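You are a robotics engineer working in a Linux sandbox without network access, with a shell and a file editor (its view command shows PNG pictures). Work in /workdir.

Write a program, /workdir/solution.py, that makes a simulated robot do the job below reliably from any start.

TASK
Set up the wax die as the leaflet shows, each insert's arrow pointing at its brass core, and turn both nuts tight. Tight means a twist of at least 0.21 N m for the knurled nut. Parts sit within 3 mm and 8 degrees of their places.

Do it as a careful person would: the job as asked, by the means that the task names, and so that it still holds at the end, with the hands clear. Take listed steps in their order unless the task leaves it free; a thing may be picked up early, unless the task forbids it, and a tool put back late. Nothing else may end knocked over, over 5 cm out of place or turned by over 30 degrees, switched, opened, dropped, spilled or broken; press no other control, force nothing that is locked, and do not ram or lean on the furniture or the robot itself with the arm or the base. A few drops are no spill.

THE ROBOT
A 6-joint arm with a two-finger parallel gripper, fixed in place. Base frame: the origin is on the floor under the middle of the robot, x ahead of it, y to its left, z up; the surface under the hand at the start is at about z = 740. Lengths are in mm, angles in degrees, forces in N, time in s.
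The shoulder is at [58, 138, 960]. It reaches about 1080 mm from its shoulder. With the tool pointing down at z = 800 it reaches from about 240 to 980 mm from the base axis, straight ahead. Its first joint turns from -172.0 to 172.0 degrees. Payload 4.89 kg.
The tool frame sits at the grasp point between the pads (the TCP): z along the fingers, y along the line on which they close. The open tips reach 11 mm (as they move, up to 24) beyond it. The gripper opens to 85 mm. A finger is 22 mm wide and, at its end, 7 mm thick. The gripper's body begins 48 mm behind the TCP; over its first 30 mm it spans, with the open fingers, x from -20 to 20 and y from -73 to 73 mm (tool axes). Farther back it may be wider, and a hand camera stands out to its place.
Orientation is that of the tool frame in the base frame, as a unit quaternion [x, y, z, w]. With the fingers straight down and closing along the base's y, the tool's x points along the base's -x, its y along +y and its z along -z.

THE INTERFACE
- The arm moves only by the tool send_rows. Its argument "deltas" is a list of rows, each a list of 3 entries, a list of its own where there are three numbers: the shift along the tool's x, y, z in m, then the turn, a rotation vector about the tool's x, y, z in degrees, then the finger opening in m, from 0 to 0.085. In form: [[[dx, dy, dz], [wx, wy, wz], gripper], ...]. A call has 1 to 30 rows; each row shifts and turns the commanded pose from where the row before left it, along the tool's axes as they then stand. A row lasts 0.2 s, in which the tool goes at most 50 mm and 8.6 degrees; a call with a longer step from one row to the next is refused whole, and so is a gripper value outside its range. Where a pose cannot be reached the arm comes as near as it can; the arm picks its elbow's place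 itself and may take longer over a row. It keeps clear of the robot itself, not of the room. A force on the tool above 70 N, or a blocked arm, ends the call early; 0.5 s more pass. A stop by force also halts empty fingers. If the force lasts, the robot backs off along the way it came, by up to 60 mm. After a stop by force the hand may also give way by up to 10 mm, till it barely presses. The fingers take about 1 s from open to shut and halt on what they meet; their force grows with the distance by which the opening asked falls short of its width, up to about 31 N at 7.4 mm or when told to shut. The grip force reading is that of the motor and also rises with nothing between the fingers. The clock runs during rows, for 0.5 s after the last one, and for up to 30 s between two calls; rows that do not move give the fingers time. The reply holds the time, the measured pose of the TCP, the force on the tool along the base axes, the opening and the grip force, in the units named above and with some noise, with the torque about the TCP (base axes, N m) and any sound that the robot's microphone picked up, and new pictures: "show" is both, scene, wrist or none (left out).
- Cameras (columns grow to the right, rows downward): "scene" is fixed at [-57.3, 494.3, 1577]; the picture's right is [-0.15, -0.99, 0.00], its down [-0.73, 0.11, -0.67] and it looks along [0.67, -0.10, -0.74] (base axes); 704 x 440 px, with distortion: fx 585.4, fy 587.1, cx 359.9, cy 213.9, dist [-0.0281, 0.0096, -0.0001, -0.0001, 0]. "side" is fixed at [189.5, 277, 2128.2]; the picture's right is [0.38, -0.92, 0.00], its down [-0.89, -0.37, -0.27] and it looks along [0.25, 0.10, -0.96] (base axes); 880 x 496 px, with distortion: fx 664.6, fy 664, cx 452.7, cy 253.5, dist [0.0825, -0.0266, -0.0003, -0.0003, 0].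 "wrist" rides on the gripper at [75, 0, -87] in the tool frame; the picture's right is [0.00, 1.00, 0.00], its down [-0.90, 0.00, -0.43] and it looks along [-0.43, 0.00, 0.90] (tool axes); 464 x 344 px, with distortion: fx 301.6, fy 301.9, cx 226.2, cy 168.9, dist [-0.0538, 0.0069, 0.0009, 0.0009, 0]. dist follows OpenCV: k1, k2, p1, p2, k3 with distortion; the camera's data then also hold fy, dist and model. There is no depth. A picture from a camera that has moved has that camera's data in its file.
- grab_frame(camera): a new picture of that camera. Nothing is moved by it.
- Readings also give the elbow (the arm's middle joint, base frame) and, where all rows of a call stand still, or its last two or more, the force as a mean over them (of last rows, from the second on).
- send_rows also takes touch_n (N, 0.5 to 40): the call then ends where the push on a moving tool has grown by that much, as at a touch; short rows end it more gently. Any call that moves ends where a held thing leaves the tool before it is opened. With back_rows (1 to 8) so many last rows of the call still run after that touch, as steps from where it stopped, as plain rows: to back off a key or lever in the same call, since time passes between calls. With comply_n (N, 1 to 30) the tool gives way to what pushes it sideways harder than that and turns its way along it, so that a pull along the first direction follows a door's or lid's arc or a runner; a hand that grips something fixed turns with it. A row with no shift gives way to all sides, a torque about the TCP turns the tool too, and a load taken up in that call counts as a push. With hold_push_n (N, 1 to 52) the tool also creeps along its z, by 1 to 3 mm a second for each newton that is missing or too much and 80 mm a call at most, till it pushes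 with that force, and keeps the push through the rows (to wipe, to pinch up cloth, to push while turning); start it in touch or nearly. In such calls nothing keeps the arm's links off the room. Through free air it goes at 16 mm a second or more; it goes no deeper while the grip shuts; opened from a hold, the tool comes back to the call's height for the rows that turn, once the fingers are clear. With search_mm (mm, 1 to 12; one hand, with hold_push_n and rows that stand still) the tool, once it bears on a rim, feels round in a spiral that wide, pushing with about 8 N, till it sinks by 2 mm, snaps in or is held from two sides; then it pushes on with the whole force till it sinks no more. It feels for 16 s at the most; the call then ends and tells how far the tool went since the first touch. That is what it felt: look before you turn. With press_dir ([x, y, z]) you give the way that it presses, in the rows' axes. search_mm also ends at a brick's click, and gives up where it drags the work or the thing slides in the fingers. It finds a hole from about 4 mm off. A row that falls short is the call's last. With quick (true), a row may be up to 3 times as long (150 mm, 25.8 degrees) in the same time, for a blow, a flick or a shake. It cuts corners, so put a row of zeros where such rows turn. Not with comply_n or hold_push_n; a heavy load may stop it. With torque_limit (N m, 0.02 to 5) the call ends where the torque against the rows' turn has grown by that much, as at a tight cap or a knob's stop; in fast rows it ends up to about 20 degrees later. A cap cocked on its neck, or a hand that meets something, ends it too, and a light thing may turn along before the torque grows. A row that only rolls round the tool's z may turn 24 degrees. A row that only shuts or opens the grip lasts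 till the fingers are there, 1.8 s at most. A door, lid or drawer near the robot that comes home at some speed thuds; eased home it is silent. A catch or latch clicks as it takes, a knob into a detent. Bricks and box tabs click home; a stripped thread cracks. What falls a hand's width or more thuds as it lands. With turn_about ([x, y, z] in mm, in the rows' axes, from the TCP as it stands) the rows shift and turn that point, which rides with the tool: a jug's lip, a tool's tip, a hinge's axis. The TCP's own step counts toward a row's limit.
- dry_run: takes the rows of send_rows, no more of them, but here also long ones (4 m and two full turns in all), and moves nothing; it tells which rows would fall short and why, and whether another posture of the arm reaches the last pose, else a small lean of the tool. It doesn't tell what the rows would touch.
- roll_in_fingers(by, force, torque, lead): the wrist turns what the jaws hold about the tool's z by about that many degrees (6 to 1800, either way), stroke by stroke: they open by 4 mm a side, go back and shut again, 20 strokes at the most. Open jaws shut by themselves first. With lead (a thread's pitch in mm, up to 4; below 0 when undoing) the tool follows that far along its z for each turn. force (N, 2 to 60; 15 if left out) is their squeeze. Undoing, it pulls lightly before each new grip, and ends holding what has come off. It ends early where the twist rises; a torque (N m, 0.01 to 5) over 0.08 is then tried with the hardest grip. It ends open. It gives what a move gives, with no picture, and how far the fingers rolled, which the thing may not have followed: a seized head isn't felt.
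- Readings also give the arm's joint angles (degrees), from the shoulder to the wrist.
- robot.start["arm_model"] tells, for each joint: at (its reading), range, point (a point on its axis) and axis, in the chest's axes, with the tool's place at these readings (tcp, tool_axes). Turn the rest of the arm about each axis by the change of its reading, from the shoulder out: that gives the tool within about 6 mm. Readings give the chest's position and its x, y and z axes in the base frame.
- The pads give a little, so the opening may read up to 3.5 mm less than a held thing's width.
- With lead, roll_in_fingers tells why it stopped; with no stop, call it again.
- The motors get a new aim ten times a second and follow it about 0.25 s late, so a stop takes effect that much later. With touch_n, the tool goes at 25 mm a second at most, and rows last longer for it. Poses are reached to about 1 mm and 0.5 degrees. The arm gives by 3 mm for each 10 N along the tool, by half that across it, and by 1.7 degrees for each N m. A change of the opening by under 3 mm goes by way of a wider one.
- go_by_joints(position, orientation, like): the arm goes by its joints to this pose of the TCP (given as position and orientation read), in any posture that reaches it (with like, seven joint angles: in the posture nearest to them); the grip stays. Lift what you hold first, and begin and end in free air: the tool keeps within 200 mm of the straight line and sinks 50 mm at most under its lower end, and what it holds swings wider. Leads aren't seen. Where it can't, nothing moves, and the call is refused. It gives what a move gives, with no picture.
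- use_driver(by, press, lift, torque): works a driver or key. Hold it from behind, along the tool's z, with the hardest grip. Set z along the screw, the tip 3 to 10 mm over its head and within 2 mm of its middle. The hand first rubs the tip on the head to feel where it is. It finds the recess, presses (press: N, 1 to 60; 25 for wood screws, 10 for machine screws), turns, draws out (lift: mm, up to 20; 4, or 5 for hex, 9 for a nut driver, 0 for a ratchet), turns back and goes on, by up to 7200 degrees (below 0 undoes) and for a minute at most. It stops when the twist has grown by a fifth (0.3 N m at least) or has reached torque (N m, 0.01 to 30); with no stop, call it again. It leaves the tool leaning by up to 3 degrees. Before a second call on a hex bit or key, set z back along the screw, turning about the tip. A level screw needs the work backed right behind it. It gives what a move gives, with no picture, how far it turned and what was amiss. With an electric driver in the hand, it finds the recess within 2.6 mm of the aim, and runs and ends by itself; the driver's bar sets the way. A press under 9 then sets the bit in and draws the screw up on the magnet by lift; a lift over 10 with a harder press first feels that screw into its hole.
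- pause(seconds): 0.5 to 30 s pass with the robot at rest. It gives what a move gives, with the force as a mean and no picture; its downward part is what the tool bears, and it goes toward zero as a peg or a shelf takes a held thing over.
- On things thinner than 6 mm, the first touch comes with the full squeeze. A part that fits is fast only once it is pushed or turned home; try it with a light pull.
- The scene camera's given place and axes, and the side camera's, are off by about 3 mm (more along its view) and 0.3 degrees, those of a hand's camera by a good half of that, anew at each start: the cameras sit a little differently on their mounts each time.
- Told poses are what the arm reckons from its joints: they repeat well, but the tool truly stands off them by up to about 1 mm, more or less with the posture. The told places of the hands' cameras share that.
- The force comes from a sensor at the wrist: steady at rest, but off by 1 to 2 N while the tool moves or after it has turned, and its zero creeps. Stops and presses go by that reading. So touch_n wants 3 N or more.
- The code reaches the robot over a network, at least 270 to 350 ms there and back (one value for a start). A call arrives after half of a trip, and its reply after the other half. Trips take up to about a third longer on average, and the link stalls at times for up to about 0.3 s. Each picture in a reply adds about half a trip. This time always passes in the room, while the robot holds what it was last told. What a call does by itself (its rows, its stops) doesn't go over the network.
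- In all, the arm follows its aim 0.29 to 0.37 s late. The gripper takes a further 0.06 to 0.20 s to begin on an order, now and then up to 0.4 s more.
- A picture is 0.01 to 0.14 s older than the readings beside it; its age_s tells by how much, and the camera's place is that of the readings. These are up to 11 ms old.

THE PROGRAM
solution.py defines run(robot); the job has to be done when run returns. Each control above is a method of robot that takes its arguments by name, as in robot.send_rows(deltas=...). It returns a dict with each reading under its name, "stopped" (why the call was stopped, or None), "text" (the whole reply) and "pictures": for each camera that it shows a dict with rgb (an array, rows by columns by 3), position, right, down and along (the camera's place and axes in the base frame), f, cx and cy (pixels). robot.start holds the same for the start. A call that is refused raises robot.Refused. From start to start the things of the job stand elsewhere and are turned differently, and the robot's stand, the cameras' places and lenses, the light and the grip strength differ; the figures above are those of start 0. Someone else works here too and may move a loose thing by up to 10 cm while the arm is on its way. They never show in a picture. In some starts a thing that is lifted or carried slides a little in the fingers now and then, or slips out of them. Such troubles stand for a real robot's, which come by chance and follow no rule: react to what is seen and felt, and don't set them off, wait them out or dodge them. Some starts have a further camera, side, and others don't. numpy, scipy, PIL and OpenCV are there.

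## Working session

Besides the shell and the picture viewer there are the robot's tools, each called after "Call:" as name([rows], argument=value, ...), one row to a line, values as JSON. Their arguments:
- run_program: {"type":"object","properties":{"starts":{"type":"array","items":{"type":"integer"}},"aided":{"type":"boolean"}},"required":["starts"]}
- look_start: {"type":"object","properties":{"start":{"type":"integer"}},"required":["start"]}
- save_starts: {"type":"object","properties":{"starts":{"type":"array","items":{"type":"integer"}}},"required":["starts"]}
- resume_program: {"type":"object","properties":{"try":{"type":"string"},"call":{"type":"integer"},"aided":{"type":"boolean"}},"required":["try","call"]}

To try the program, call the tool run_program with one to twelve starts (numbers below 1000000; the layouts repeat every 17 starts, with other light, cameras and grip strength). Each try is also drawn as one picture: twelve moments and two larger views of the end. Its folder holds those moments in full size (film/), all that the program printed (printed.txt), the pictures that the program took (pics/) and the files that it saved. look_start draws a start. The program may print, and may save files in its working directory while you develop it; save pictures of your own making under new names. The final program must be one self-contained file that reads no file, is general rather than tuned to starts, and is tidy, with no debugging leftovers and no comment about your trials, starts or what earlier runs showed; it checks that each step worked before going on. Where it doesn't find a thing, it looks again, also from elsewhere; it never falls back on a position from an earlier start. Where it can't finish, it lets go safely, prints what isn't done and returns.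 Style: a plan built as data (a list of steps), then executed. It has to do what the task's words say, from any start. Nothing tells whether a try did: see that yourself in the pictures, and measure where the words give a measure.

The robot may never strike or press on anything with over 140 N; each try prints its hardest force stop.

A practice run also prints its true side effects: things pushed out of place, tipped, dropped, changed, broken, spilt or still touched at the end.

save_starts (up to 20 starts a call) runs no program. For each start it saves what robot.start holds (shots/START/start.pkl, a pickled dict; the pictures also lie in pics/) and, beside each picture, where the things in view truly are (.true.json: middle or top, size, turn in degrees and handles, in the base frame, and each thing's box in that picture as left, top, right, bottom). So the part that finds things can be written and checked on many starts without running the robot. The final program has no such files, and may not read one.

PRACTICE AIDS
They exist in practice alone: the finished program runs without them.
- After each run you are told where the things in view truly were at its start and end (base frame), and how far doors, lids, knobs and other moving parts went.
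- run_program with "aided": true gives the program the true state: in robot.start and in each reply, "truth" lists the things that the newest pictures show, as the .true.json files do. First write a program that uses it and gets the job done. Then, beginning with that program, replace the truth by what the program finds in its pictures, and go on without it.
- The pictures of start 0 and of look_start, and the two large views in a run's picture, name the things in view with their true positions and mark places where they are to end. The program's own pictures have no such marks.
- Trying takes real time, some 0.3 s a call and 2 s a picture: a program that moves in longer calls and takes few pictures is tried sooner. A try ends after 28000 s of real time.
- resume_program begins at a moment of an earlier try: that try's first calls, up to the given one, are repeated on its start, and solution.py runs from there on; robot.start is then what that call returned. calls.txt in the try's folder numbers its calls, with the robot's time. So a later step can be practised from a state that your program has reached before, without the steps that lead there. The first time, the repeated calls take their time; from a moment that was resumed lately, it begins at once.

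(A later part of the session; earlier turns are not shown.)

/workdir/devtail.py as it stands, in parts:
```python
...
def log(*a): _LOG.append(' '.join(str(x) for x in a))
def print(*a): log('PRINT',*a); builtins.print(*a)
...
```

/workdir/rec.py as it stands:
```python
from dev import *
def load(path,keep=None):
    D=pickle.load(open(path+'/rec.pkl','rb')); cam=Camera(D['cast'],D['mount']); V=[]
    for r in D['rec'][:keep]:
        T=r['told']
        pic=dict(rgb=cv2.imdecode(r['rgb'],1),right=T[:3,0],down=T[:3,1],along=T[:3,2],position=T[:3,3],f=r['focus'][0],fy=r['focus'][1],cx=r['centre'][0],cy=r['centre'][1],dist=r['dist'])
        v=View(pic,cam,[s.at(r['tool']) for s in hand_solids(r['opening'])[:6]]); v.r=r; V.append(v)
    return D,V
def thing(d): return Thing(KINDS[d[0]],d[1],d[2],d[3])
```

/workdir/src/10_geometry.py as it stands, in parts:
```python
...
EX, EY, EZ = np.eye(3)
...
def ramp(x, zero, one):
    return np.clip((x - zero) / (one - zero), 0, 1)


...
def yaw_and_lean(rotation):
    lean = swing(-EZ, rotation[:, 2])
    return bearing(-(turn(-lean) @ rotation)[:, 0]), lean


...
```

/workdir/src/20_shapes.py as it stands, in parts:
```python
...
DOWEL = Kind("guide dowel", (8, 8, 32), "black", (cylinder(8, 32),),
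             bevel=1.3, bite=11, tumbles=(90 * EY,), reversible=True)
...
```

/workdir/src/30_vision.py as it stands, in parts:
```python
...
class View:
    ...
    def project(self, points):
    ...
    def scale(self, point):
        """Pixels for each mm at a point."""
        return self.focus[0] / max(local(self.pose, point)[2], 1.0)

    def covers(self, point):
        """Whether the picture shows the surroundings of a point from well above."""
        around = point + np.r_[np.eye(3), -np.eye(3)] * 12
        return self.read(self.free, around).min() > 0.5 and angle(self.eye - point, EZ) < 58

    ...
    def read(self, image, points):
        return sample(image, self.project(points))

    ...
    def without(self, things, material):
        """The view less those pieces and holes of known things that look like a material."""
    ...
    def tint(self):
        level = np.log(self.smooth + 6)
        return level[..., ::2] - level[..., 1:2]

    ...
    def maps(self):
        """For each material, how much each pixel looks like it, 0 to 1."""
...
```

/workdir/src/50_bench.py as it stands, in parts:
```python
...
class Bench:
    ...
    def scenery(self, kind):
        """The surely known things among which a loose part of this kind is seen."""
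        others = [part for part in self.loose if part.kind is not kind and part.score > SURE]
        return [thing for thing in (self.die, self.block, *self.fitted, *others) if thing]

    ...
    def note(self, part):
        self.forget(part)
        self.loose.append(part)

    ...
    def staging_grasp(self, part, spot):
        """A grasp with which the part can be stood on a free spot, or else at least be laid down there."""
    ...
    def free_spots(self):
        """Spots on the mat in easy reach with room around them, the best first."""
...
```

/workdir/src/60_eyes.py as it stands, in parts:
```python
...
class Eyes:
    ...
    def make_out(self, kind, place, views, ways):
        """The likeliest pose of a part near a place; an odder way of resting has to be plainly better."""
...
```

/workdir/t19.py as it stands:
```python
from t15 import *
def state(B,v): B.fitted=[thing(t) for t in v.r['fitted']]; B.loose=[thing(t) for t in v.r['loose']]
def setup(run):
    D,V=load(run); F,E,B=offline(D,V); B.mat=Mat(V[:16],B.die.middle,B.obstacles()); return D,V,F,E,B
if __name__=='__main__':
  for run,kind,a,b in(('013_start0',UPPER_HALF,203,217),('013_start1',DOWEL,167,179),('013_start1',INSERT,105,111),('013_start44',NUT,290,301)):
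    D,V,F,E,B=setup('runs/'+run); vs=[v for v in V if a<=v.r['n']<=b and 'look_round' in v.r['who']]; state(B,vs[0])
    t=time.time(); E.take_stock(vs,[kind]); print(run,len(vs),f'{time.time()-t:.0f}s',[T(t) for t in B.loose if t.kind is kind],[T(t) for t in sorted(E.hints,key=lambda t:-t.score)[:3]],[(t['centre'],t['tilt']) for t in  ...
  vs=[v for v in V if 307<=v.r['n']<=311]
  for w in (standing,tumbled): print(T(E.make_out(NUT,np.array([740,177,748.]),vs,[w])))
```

```bash
cd /workdir && grep -v '^    ' runs/015_start52/log.txt | cut -c1-230 | grep -v '^ held\|^ let go\|^ seated None' | tail -n +4 | head -150
```

```text
RESULT ok measure the die and find the parts
STEP fit the first ring core #32 cpu 74
 inspect #36 core[621.  473.2 757.1] t0.0 y-0.0 s0.86 -> core[620.4 473.  756.8] t0.1 y0.0 s0.83 TRUE-est [0.6 0.  0.2] t0 y79.0
 pick yaw/lean 40.0 [ 0.  0. -0.] w20 o32 gap19.8 cost0.0 
DROP #45 ring core at die [-57.  43.] [(array([-255.,  145.,  -13.]), 0), (array([-58.,  82., -20.]), 90)]
PRINT Trying again: dev drop
ROUND #59 ring core [620. 473. 757.] core[541.9 605.9 757.2] t0.0 y0.0 s0.85; core[634.9 420.9 750. ] t90.0 y-172.0 s0.79 TRUE [([541.0, 605.0, 757.0], 0), ([636.0, 421.0, 750.0], 90)]
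 inspect #67 core[541.9 605.9 757.2] t0.0 y0.0 s0.85 -> core[541.2 605.5 756.7] t0.1 y-0.0 s0.85 TRUE-est [-0.2 -0.5  0.3] t0 y-71.0
 pick yaw/lean 50.0 [-0. -0.  0.] w20 o32 gap19.7 cost0.0 
 seated [-0.3  0.3  0.1] s1.13 TRUE-est [ 0.1  0.1 -0. ] t0 y-76.0
RESULT ok fit the first ring core
STEP fit the second ring core #90 cpu 94
 inspect #100 core[634.9 420.9 750. ] t90.0 y-172.0 s0.79 -> core[635.4 421.  749.9] t90.0 y-20.9 s0.90 TRUE-est [0.6 0.  0.1] t90 y94.0
 pick yaw/lean 4.0 [ 0. -0.  0.] w20 o32 gap3.9 cost40.7 STAGE
 inspect #126 core[618.   67.7 750. ] t90.0 y19.1 s1.00 -> core[615.9  68.8 749.8] t90.0 y62.8 s0.83 TRUE-est [0.1 0.2 0.2] t90 y134.0
 pick yaw/lean 44.0 [ 31. -32.   0.] w20 o32 gap0.7 cost15.0 STAGE
 inspect #144 core[258.  386.5 757. ] t0.0 y-136.0 s1.00 -> core[256.6 386.3 756.8] t0.0 y0.0 s0.79 TRUE-est [ 0.4 -0.3  0.2] t180 y-172.0
 pick yaw/lean 40.0 [ 0.  0. -0.] w20 o32 gap19.8 cost0.0 
DROP #153 ring core at die [25. -0.] [(array([-25.,   0.,   3.]), 0), (array([ -6., -18.,  17.]), 180)]
PRINT Trying again: dev drop
ROUND #180 ring core [257. 386. 757.] core[601.5 313.9 787.3] t0.0 y0.0 s0.64 TRUE [([601.0, 340.0, 773.0], 0), ([602.0, 314.0, 787.0], 180)]
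 inspect #188 core[601.5 313.9 787.3] t0.0 y0.0 s0.64 -> core[601.7 314.  787. ] t0.1 y0.0 s0.78 TRUE-est [ 0.3 -0.  -0. ] t180 y-177.0
 pick yaw/lean 90.0 [-0.  0.  0.] w20 o32 gap20.0 cost0.4 
 seated [-0.3 -0.2  0.1] s1.16 TRUE-est [-0.2 -0.5  0. ] t180 y138.0
RESULT ok fit the second ring core
STEP fit the first head insert #208 cpu 234
 inspect #212 insert[691.4 430.3 755.7] t0.1 y-31.1 s0.82 -> insert[691.  430.1 756.1] t0.0 y-29.8 s0.91 TRUE-est [ 0.  -0.1 -0.1] t0 y149.0
 pick yaw/lean 60.0 [ 0.  0. -0.] w18 o30 gap20.0 cost0.6 
DROP #221 head insert at die [-25. -20.] [(array([-308.,   -2.,  -14.]), 0), (array([-36., -15.,   9.]), 90)]
PRINT Trying again: dev drop
ROUND #236 head insert [691. 430. 756.] insert[399.8 538.8 756. ] t0.1 y-80.3 s0.66; insert[582.9 336.4 779. ] t90.0 y79.0 s0.58 TRUE [([400.0, 539.0, 756.0], 0), ([582.0, 337.0, 779.0], 90)]
 inspect #256 insert[582.9 336.4 779. ] t90.0 y79.0 s0.58 -> insert[581.3 337.1 778.9] t90.0 y-132.2 s0.69 TRUE-est [ 0.7 -0.1  0.1] t90 y92.0
 pick yaw/lean -42.0 [ 0. -0.  0.] w10 o22 gap5.4 cost59.0 STAGE
 inspect #280 insert[618.   67.7 749. ] t90.0 y-52.2 s1.00 -> insert[617.9  67.1 749. ] t90.1 y-107.7 s0.82 TRUE-est [ 0.1 -0.1  0. ] t90 y-158.0
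 pick yaw/lean 38.0 [ 28. -36.   0.] w10 o22 gap0.7 cost15.3 STAGE
 inspect #299 insert[258.  386.5 756. ] t0.0 y37.7 s1.00 -> insert[256.7 385.7 755.8] t0.1 y37.1 s0.85 TRUE-est [ 0.3 -0.7  0.2] t0 y-142.0
 pick yaw/lean 127.0 [ 0. -0.  0.] w18 o30 gap19.8 cost1.4 
 seated [ 0.  -0.5  0. ] s1.13 TRUE-est [ 0.1 -0.  -0. ] t0 y135.0
RESULT ok fit the first head insert
STEP fit the second head insert #315 cpu 305
 inspect #319 insert[399.8 538.8 756. ] t0.1 y-80.3 s0.66 -> insert[399.9 539.3 756. ] t0.0 y-80.9 s0.83 TRUE-est [ 0.1 -0.3  0. ] t0 y100.0
 pick yaw/lean 9.0 [-0. -0.  0.] w18 o30 gap20.0 cost0.3 
DROP #328 head insert at die [-10.  17.] [(array([-30.,  15.,  16.]), 0), (array([-25., -18.,   2.]), 0)]
PRINT Trying again: dev drop
ROUND #354 head insert [400. 539. 756.] insert[607.9 353.8 785.7] t0.1 y169.7 s0.74 TRUE [([608.0, 354.0, 786.0], 0), ([588.0, 327.0, 772.0], 0)]
 inspect #362 insert[607.9 353.8 785.7] t0.1 y169.7 s0.74 -> insert[607.8 353.6 786.3] t0.1 y170.0 s0.76 TRUE-est [ 0.2  0.4 -0.3] t0 y-11.0
 pick yaw/lean 80.0 [ 0.  0. -0.] w18 o30 gap24.5 cost7.0 
 seated [0.3 0.7 0.5] s1.16 TRUE-est [-0.1 -0.4  0. ] t0 y-46.0
RESULT ok fit the second head insert
STEP fit the first guide dowel #380 cpu 319
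 inspect #384 dowel[369.1 302.4 756. ] t0.0 y0.0 s0.85 -> dowel[369.1 302.5 755.9] t0.0 y0.0 s0.90 TRUE-est [-0.1 -0.5  0.1] t0 y-3.0
 pick yaw/lean 40.0 [ 0.  0. -0.] w8 o20 gap20.9 cost0.0 
DROP #393 guide dowel at die [-47.  16.] [(array([-50.,   5.,   4.]), 90), (array([-352.,   87.,  -14.]), 0)]
PRINT Trying again: dev drop
ROUND #414 guide dowel [369. 302. 756.] dowel[431.1 632.7 756.2] t0.1 y-0.0 s0.82; dowel[586.5 361.1 774. ] t90.0 y17.0 s0.79 TRUE [([587.0, 361.0, 774.0], 90), ([431.0, 633.0, 756.0], 0)]
 inspect #434 dowel[586.5 361.1 774. ] t90.0 y17.0 s0.79 -> dowel[586.1 361.3 774. ] t90.0 y-151.1 s0.78 TRUE-est [ 0.9 -0.3  0. ] t90 y119.0
 pick yaw/lean 120.0 [-0.  0.  0.] w32 o44 gap2.2 cost53.2 STAGE
 inspect #451 dowel[431.1 632.7 756.2] t0.1 y-0.0 s0.82 -> dowel[431.1 633.4 755.6] t0.0 y-0.0 s0.88 TRUE-est [-0.1 -0.4  0.4] t0 y-127.0
 pick yaw/lean 40.0 [ 0.  0. -0.] w8 o20 gap20.6 cost0.0 
DROP #460 guide dowel at die [-214.   55.] [(array([ 180., -180.,  -26.]), 90), (array([-234.,   61.,    4.]), 0)]
PRINT Trying again: dev drop
ROUND #480 guide dowel [431. 633. 756.] dowel[618.   67.7 744. ] t90.0 y128.9 s1.00; dowel[495.4 531.  774.4] t0.1 y-0.0 s0.52; dowel[543.9 322.  744. ] t90.0 y-108.9 s0.51; dowel[262.3 598.6 744. ] t90.0 y28.0 s0.49; dowel[517.1 
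 inspect #488 dowel[543.9 322.  744. ] t90.0 y-108.9 s0.51 -> None TRUE-est [-47.9 209.   30. ] t0 y-109.0
 inspect #498 dowel[517.1 349.3 744. ] t90.0 y-47.6 s0.44 -> None TRUE-est [-21.1 181.7  30. ] t0 y-109.0
 inspect #508 dowel[618.   67.7 744. ] t90.0 y128.9 s1.00 -> dowel[618.4  67.4 743.8] t90.0 y57.8 s0.62 TRUE-est [-0.4 -0.4  0.2] t90 y39.0
 pick yaw/lean 129.0 [28. 23. -0.] w8 o20 gap0.7 cost21.8 STAGE
 inspect #529 dowel[321.5 322.8 756. ] t0.0 y-130.9 s1.00 -> dowel[319.8 322.3 756. ] t0.0 y0.0 s0.89 TRUE-est [ 0.2 -0.3  0. ] t180 y-29.0
 pick yaw/lean 40.0 [-0. -0.  0.] w8 o20 gap21.0 cost0.0 
 seated [ 0.3  0.2 -1.5] s1.12 TRUE-est [ 0.3  0.2 -0. ] t180 y-125.0
RESULT ok fit the first guide dowel
STEP fit the second guide dowel #545 cpu 563
 inspect #555 dowel[495.4 531.  774.4] t0.1 y-0.0 s0.52 -> dowel[495.6 531.3 773.8] t0.0 y0.0 s0.45 TRUE-est [ 0.4 -0.3  0.2] t0 y-109.0
 pick yaw/lean 40.0 [ 0.  0. -0.] w8 o20 gap20.8 cost0.0 
DROP #564 guide dowel at die [-107.   26.] [(array([-47.,  16.,   2.]), 180), (array([-116.,   33.,  -20.]), 66)]
PRINT Trying again: dev drop
ROUND #584 guide dowel [496. 531. 774.] dowel[262.3 598.6 744. ] t90.0 y28.0 s0.49; dowel[551.  435.4 756.7] t0.0 y0.0 s0.46; dowel[515.7 351.  744. ] t90.0 y145.5 s0.61 TRUE [([597.0, 367.0, 772.0], 180), ([560.0, 428.0, 750.0], 
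 inspect #598 dowel[551.  435.4 756.7] t0.0 y0.0 s0.46 -> dowel[560.3 427.9 749.3] t113.5 y-51.8 s0.66 TRUE-est [-0.3  0.1  0.7] t66 y-71.0
 pick yaw/lean 135.0 [ 0. -0.  0.] w8 o20 gap3.0 cost49.3 STAGE
 inspect #621 dowel[515.7 351.  744. ] t90.0 y145.5 s0.61 -> None TRUE-est [81.3 16.  28. ] t180 y-125.0
PRINT The guide dowel isn't where it was; looking round
ROUND #627 guide dowel [516. 351. 744.] dowel[262.3 598.6 744. ] t90.0 y28.0 s0.49; dowel[618.   67.7 750. ] t113.5 y-131.8 s1.00 TRUE [([597.0, 367.0, 772.0], 180), ([615.0, 66.0, 744.0], 90)]
 inspect #637 dowel[618.   67.7 750. ] t113.5 y-131.8 s1.00 -> dowel[615.2  65.6 743.9] t90.0 y-155.2 s0.72 TRUE-est [-0.2  0.4  0.1] t90 y144.0
 pick yaw/lean 54.0 [ 37. -26.   0.] w8 o20 gap0.7 cost20.2 STAGE
 inspect #656 dowel[321.5 322.8 756. ] t0.0 y-125.7 s1.00 -> dowel[321.9 324.4 756.5] t0.0 y0.0 s0.87 TRUE-est [ 0.1 -0.4 -0.5] t0 y-139.0
 pick yaw/lean 40.0 [ 0.  0. -0.] w8 o20 gap21.5 cost0.0 
DROP #666 guide dowel at die [ 23. -33.] [(array([-47.,  16.,   2.]), 180), (array([  3., -59., -13.]), 66)]
PRINT Trying again: dev drop
ROUND #693 guide dowel [322. 324. 756.] dowel[262.3 598.6 744. ] t90.0 y28.0 s0.49; dowel[834.4 391.9 756. ] t0.0 y0.0 s0.45; dowel[580.3 279.1 759.6] t128.5 y178.7 s0.51 TRUE [([597.0, 367.0, 772.0], 180), ([579.0, 278.0, 757.0],
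 inspect #707 dowel[580.3 279.1 759.6] t128.5 y178.7 s0.51 -> None TRUE-est [-1.3 -1.1 -2.6] t66 y-63.0
 inspect #717 dowel[262.3 598.6 744. ] t90.0 y28.0 s0.49 -> None TRUE-est [ 334.7 -231.6   28. ] t180 y-125.0
 inspect #727 dowel[834.4 391.9 756. ] t0.0 y0.0 s0.45 -> None TRUE-est [-237.4  -24.9   16. ] t180 y-125.0
 inspect #737 dowel[331.4 755.4 744. ] t90.0 y-22.3 s0.40 -> None TRUE-est [ 265.6 -388.4   28. ] t180 y-125.0
 inspect #741 dowel[519.5 347.5 744.1] t90.0 y-20.8 s0.40 -> None TRUE-est [77.5 19.5 27.9] t180 y-125.0
 inspect #751 dowel[375.7 628.4 744. ] t90.0 y165.2 s0.40 -> None TRUE-est [ 221.3 -261.4   28. ] t180 y-125.0
PRINT No guide dowel in sight; looking over the whole bench
PRINT FAILED fit the second guide dowel dev: no survey
EXTRA #752 {'name': 'guide dowel', 'centre': [579.0, 278.0, 757.0], 'size': [8.0, 8.0, 32.0], 'yaw': -63.0, 'tilt': 66, 'foot_top_z': [746.0, 769.0]}
STEP fit the upper die half #762 cpu 893
 inspect #766 half[536.7 275.2 748.1] t0.0 y132.1 s0.95 -> half[537.1 274.9 747.6] t0.2 y132.2 s0.98 TRUE-est [-0.1  0.1  0.4] t0 y-48.0
 pick yaw/lean 132.0 [ 0. -0.  0.] w54 o60 gap3.4 cost4.6 
DROP #779 upper die half at die [-12. -46.] [(array([ -13., -107.,  -17.]), 8)]
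PRINT Trying again: dev drop
ROUND #793 upper die half [537. 275. 748.] half[532.9 256.8 752.4] t8.3 y104.4 s0.92 TRUE [([533.0, 256.0, 753.0], 8)]
 inspect #807 half[532.9 256.8 752.4] t8.3 y104.4 s0.92 -> half[533.4 256.6 752.4] t8.6 y104.4 s0.98 TRUE-est [-0.4 -0.6  0.6] t8 y-75.0
 pick yaw/lean 104.0 [ 2. -8.  0.] w54 o66 gap3.3 cost1.7 
DROP #816 upper die half at die [ -3. -22.] [(array([-17., -59., -16.]), 13)]
PRINT Trying again: dev drop
ROUND #830 upper die half [533. 257. 752.] half[565.  293.6 754.3] t12.7 y134.2 s0.98 TRUE [([565.0, 293.0, 754.0], 13)]
 inspect #844 half[565.  293.6 754.3] t12.7 y134.2 s0.98 -> half[565.1 293.5 754. ] t12.7 y134.2 s1.02 TRUE-est [-0.1 -0.5  0. ] t13 y-46.0
PRINT Trying again: the upper die half can't be gripped where it is
 inspect #860 half[565.1 293.5 754. ] t12.7 y134.2 s1.02 -> half[565.3 293.5 754.1] t13.1 y134.2 s1.02 TRUE-est [-0.3 -0.5 -0.1] t13 y-46.0
PRINT Trying again: the upper die half can't be gripped where it is
PRINT FAILED fit the upper die half dev: no survey
EXTRA #866 {'name': 'upper die half', 'centre': [565.0, 293.0, 754.0], 'size': [164.0, 54.0, 16.0], 'yaw': -46.0, 'tilt': 13, 'foot_top_z': [740.0, 768.0]}
PRINT Stopping: dev: no survey. Not done: fit the upper die half; fit the nozzle bush; screw on the first nut; screw on the second nut.
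```

```bash
cd /workdir && cat t15.py mont.py && cat > t26.py <<'E'
from t19 import *
def extras(run):
    import re
    D,V,F,E,B=setup('runs/'+run); out=[]
    for l in open(f'runs/{run}/log.txt'):
        if l.startswith('EXTRA'):
            n=int(l.split()[1][1:]); t=eval(l.split(' ',2)[2]); out.append((t,[v for v in V if n<v.r['n']<=n+12][:5]))
    return F,E,B,out
if __name__=='__main__':
    ims=[]
    for run,idx in(('015_start51',(0,1,5)),('015_start52',(0,1))):
        F,E,B,out=extras(run)
        for i in idx:
            t,vs=out[i]; n=260 if 'half' in t['name'] else 130
            ims+=[cv2.resize(cv2.getRectSubPix(v.rgb,(n,n),tuple(v.project(np.array(t['centre'])))),(260,260),interpolation=cv2.INTER_CUBIC) for v in vs]
    ims=[(255*(i/255.)**.75).astype(np.uint8) for i in ims]
    cv2.imwrite('v/a.png',np.vstack([np.hstack(ims[i:i+5]) for i in range(0,25,5)])[...,::-1])
E
python3 t26.py
```

```text
from t8 import *
def crop(v,p,r=60,z=3):
    c=np.round(v.project(np.array(p,float))).astype(int)
    im=cv2.copyMakeBorder(v.rgb,400,400,400,400,cv2.BORDER_CONSTANT); c=np.clip(c,-300,700)+400
    return cv2.resize(im[c[1]-r:c[1]+r,c[0]-r:c[0]+r],None,fx=z,fy=z,interpolation=cv2.INTER_CUBIC)
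if __name__=='__main__':
    D,V=load('runs/013_start44')
    out=[crop(v,(740,177,748),50,2.5) for v in V if 307<=v.r['n']<=311]+[crop(v,(844,310,794),50,2.5) for v in V if 322<=v.r['n']<=340]
    print(len(out)); out=out[:8]+[out[0]*0]*(8-len(out[:8]))
    cv2.imwrite('v/a.png',np.vstack([np.hstack(out[:4]),np.hstack(out[4:])])[...,::-1])
import pickle,numpy as np,cv2,sys
def mont(ims,n):
    h=max(i.shape[0] for i in ims);w=max(i.shape[1] for i in ims)
    r=(len(ims)+n-1)//n
    o=np.zeros((r*h,n*w,3),np.uint8)
    for k,i in enumerate(ims):
        if i.ndim==2:i=np.dstack([i]*3)
        o[k//n*h:k//n*h+i.shape[0],k%n*w:k%n*w+i.shape[1]]=i
    return o
def save(p,im): cv2.imwrite(p,im[...,::-1] if im.ndim==3 else im)
if __name__=='__main__':
    D=[pickle.load(open(f'shots/{s}/start.pkl','rb')) for s in range(17)]
    for j in range(3):
        ims=[]
        for s in range(j*6,min(17,j*6+6)):
            im=D[s]['pictures']['scene']['rgb'].copy(); cv2.putText(im,str(s),(5,25),0,1,(255,255,0),2); ims.append(im)
        save(f'v/scene{j}.png',mont(ims,2))
    for s,d in enumerate(D): print(s,d['position'],d['joint angles'],d['chest position'],list(d['pictures']),d['pictures']['scene']['position'],d['pictures']['wrist']['f'],d['pictures']['wrist']['rgb'].shape,d['pictures']['scene']['rgb'].shape)
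```

View /workdir/v/a.png

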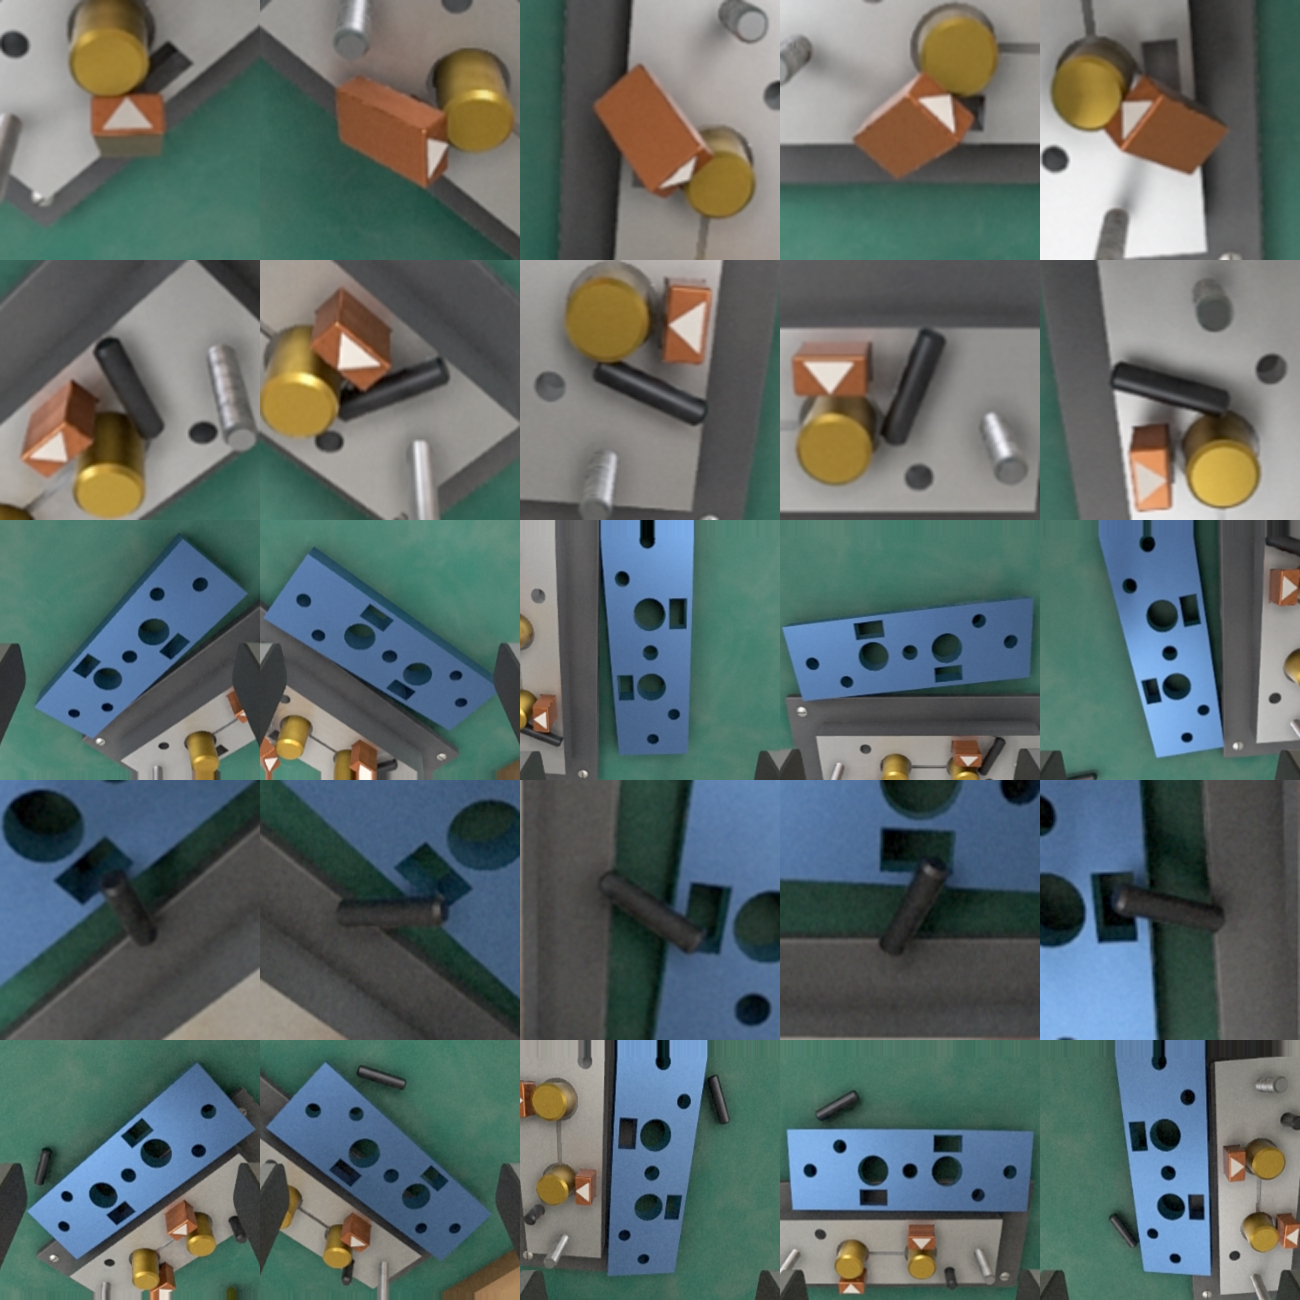

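```bash
cd /workdir && cat > t27.py <<'E'
from t26 import *
for a in sys.argv[1:]:
    run,_,idx=a.partition(':'); F,E,B,out=extras(run)
    for i,(t,vs) in enumerate(out):
        if idx and str(i) not in idx.split(','): continue
        kind=KINDS[t['name']]; state(B,vs[0]); B.loose=[p for p in B.loose if p.kind is not kind]; c=np.array(t['centre']); r=[]
        t0=time.time()
        for n in (2,5):
            f=E.make_out(kind,c+(3,-3,0),vs[:n],(standing,tumbled,askew)); r.append(T(f))
        t1=time.time(); B.note(f); g=B.staging_grasp(f,B.free_spots()[0])
        print(run,i,t['centre'],t['tilt'],r,f'{t1-t0:.0f}s {time.time()-t1:.0f}s',g and (np.round(yaw_and_lean(g.hand[:3,:3])[1]),g.width,round(g.cost)),flush=True)
E
python3 t27.py 015_start51:0,1,5 & python3 t27.py 015_start52; wait
```

```text
015_start51 0 [659.0, 380.0, 784.0] 48 ['insert[658.8 379.9 783.3] t48 s0.72', 'insert[658.7 379.9 783.4] t48 s0.72'] 13s 8s (array([ 1.,  0., -0.]), 18, 17)
015_start51 1 [579.0, 416.0, 774.0] 90 ['dowel[578.7 415.8 774. ] t90 s0.83', 'dowel[578.7 416.  774.1] t90 s0.77'] 2s 1s None
015_start52 0 [579.0, 278.0, 757.0] 66 ['dowel[579.9 281.7 759.1] t126 s0.52', 'dowel[580.3 279.6 760. ] t129 s0.50'] 10s 33s (array([ 0., -0.,  0.]), 8, 11)
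015_start51 5 [569.0, 323.0, 748.0] 180 ['half[569.1 322.8 747.8] t0 s0.64', 'half[568.9 322.8 747.9] t0 s0.58'] 36s 11s (array([ 0., -0.,  0.]), 54, 15)
015_start52 1 [565.0, 293.0, 754.0] 13 ['half[565.4 293.6 755.1] t16 s1.04', 'half[565.3 293.4 754.2] t13 s1.02'] 82s 17s None
```

```bash
cd /workdir && cat > t28.py <<'E'
from t26 import *
F,E,B,out=extras('015_start52'); t,vs=out[0]; state(B,vs[0]); c=np.array(t['centre']); rows=[]
def cr(im,v,n=130): return cv2.resize(cv2.getRectSubPix(im,(n,n),tuple(v.project(c))),(260,260))
g=lambda m:np.dstack([np.uint8(np.clip(m,0,1)*255)]*3)
rows.append([cr(g((v.maps['level']+1.2)/1.5),v) for v in vs])
rows.append([cr(g(v.maps['black']),v) for v in vs])
rows.append([cr(g(v.maps['black']*v.without(B.scenery(DOWEL),'black').free*.7+.3*v.without(B.scenery(DOWEL),'black').free),v) for v in vs])
cv2.imwrite('v/a.png',np.vstack([np.hstack(r) for r in rows]))
v=vs[3]; tt=v.tint()-v.camera.cast
u=v.project(c).astype(int)
for dy in range(-20,21,4): print(dy,[ (round(float(v.maps['level'][u[1]+dy,u[0]+dx]),2),tt[u[1]+dy,u[0]+dx].round(2).tolist()) for dx in (int(-dy*.55),30)])
E
python3 t28.py
```

```text
-20 [(-0.13, [0.0, 0.05999999865889549]), (0.23, [-0.4000000059604645, 0.4300000071525574])]
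-16 [(-0.83, [-0.019999999552965164, 0.05999999865889549]), (0.2, [-0.4399999976158142, 0.4300000071525574])]
-12 [(-0.89, [-0.0, 0.03999999910593033]), (0.1, [-0.4000000059604645, 0.3700000047683716])]
-8 [(-0.87, [0.0, 0.03999999910593033]), (-1.37, [-0.6399999856948853, -0.07999999821186066])]
-4 [(-0.9, [-0.07000000029802322, -0.0]), (-1.26, [-0.800000011920929, -0.2199999988079071])]
0 [(-0.9, [-0.03999999910593033, 0.03999999910593033]), (-0.97, [-0.6200000047683716, -0.11999999731779099])]
4 [(-0.94, [-0.029999999329447746, 0.03999999910593033]), (-0.76, [-0.6000000238418579, -0.15000000596046448])]
8 [(-0.9, [-0.009999999776482582, 0.03999999910593033]), (-0.75, [-0.6299999952316284, -0.17000000178813934])]
12 [(-0.9, [0.0, 0.03999999910593033]), (-1.07, [-0.2199999988079071, 0.019999999552965164])]
16 [(-0.91, [-0.029999999329447746, 0.03999999910593033]), (-0.33, [-0.019999999552965164, 0.019999999552965164])]
20 [(-1.0, [-0.009999999776482582, -0.029999999329447746]), (-0.4, [0.0, 0.05000000074505806])]
```

View /workdir/v/a.png

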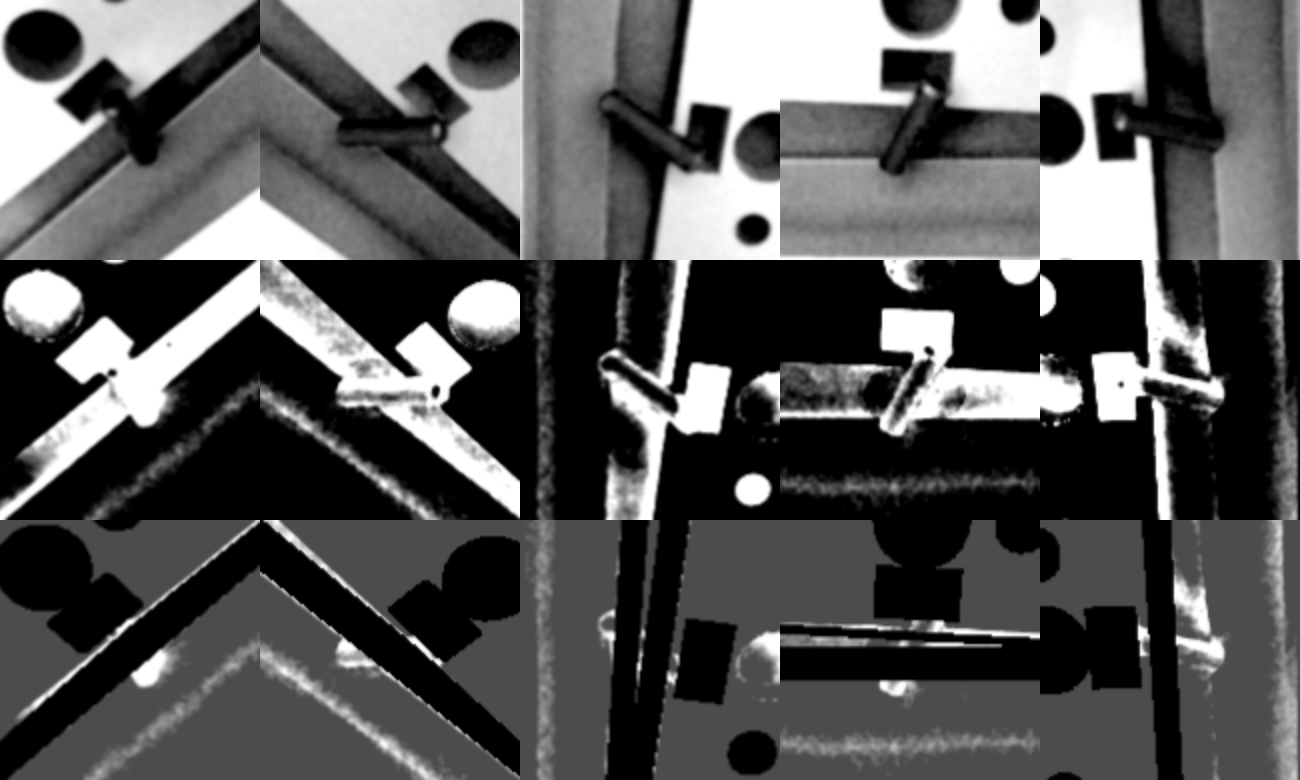

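```bash
cd /workdir && cat > t29.py <<'E'
from rec import *
for run in sorted(glob.glob('runs/013_*'))+sorted(glob.glob('runs/015_*')):
    D,V=load(run,60); out={'far':[],'near':[]}
    for v in V:
        for t in v.r['truth'] or []:
            if t['name']=='guide dowel' and t['centre'][2]==756 and v.covers(np.array(t['centre'])) and v.r['held'] is None:
                p=np.array(t['centre'])+np.outer(np.arange(-12,17,4),EZ); x=v.read(v.tint(),p)-v.camera.cast
                out['near' if v.scale(p[0])>1.3 else 'far'].append(np.c_[x,v.read(v.maps['level'],p),v.read(v.maps['black'],p)])
        v.__dict__.pop('maps',None)
    print(run[5:],*[f"{k} red{np.percentile(np.vstack(o)[:,0],(10,50,90))} lev{np.percentile(np.vstack(o)[:,2],(10,50,90))} b{np.vstack(o)[:,3].mean():.2f}" for k,o in out.items() if o])
E
python3 t29.py
```

```text
013_start0 far red[-0.97 -0.77 -0.12] lev[-1.54 -1.26 -0.48] b0.92 near red[-0.84 -0.7  -0.02] lev[-1.59 -1.44 -0.63] b0.92
013_start1 far red[-0.88 -0.69 -0.09] lev[-1.62 -1.25 -0.65] b0.97 near red[-0.71 -0.54 -0.01] lev[-1.5  -1.28 -0.69] b0.97
013_start11 far red[-0.82 -0.72 -0.14] lev[-1.38 -1.22 -0.48] b0.95 near red[-0.79 -0.7  -0.  ] lev[-1.36 -1.2  -0.58] b0.94
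013_start12 far red[-0.83 -0.6  -0.04] lev[-1.57 -1.45 -0.64] b0.96 near red[-0.71 -0.61 -0.01] lev[-1.51 -1.26 -0.58] b0.97
013_start13 far red[-0.94 -0.64 -0.03] lev[-1.59 -1.33 -0.5 ] b0.92 near red[-0.82 -0.67 -0.01] lev[-1.45 -1.31 -0.61] b0.95
013_start14 far red[-0.86 -0.69 -0.09] lev[-1.47 -1.14 -0.55] b0.97 near red[-0.65 -0.49 -0.03] lev[-1.43 -1.29 -0.56] b0.95
013_start2 far red[-0.76 -0.44 -0.06] lev[-1.89 -1.53 -0.71] b0.98 near red[-0.7  -0.49 -0.01] lev[-1.7  -1.35 -0.55] b0.94
013_start3 far red[-0.83 -0.57 -0.05] lev[-1.55 -1.09 -0.51] b0.91 near red[-0.83 -0.54 -0.02] lev[-1.45 -1.14 -0.44] b0.91
013_start43 far red[-0.9  -0.68 -0.09] lev[-1.61 -1.35 -0.66] b0.97 near red[-0.7  -0.52 -0.01] lev[-1.56 -1.44 -0.53] b0.91
013_start44 far red[-0.93 -0.48 -0.05] lev[-1.59 -1.32 -0.51] b0.89 near red[-0.86 -0.63 -0.02] lev[-1.46 -1.27 -0.47] b0.90
013_start45 far red[-0.96 -0.77 -0.22] lev[-1.35 -1.28 -0.53] b0.99 near red[-0.77 -0.63  0.  ] lev[-1.35 -1.   -0.74] b0.97
013_start6 far red[-0.81 -0.47 -0.05] lev[-1.48 -1.16 -0.45] b0.84 near red[-0.84 -0.6  -0.03] lev[-1.46 -1.08 -0.59] b0.90
015_start51 far red[-0.9  -0.74 -0.06] lev[-1.56 -1.43 -0.44] b0.91 near red[-0.92 -0.75 -0.03] lev[-1.5  -1.41 -0.06] b0.82
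015_start52 far red[-0.85 -0.67 -0.07] lev[-1.47 -1.04 -0.68] b0.96 near red[-0.72 -0.63 -0.01] lev[-1.45 -1.27 -0.53] b0.96
```

```bash
cd /workdir && cat > t28.py <<'E'
from t26 import *
rows=[[],[],[]]
g=lambda m:np.dstack([np.uint8(np.clip(m,0,1)*255)]*3)
for run,ns in (('015_start52',(404,424,500,504,574,580,590,594,629,683,690,699,703)),('015_start51',(400,414))):
    D,V,F,E,B=setup('runs/'+run)
    for n in ns:
        v=min(V,key=lambda v:abs(v.r['n']-n))
        for t in v.r['truth']:
            c=np.array(t['centre'])
            if t['name']=='guide dowel' and 20<t['tilt']<160 and v.covers(c):
                def cr(im): k=int(60*v.scale(c)); return cv2.resize(cv2.getRectSubPix(im,(k,k),tuple(v.project(c))),(170,170))
                red,blue=np.moveaxis(v.tint()-v.camera.cast,-1,0); level=v.maps['level']
                m=np.maximum(v.maps['black'],ramp(level,-.55,-.8))*ramp(np.hypot(red,blue),.5,.25)
                rows[0].append(cr((255*(v.rgb/255.)**.7).astype(np.uint8))); rows[1].append(cr(g(v.maps['black']))); rows[2].append(cr(g(m))); break
n=len(rows[0]); print(n)
for r in rows: r+= [r[0]*0]*(16-n)
cv2.imwrite('v/a.png',np.vstack([np.hstack(r[k:k+8]) for k in (0,8) for r in rows])[...,::-1])
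E
python3 t28.py
```

```text
13
```

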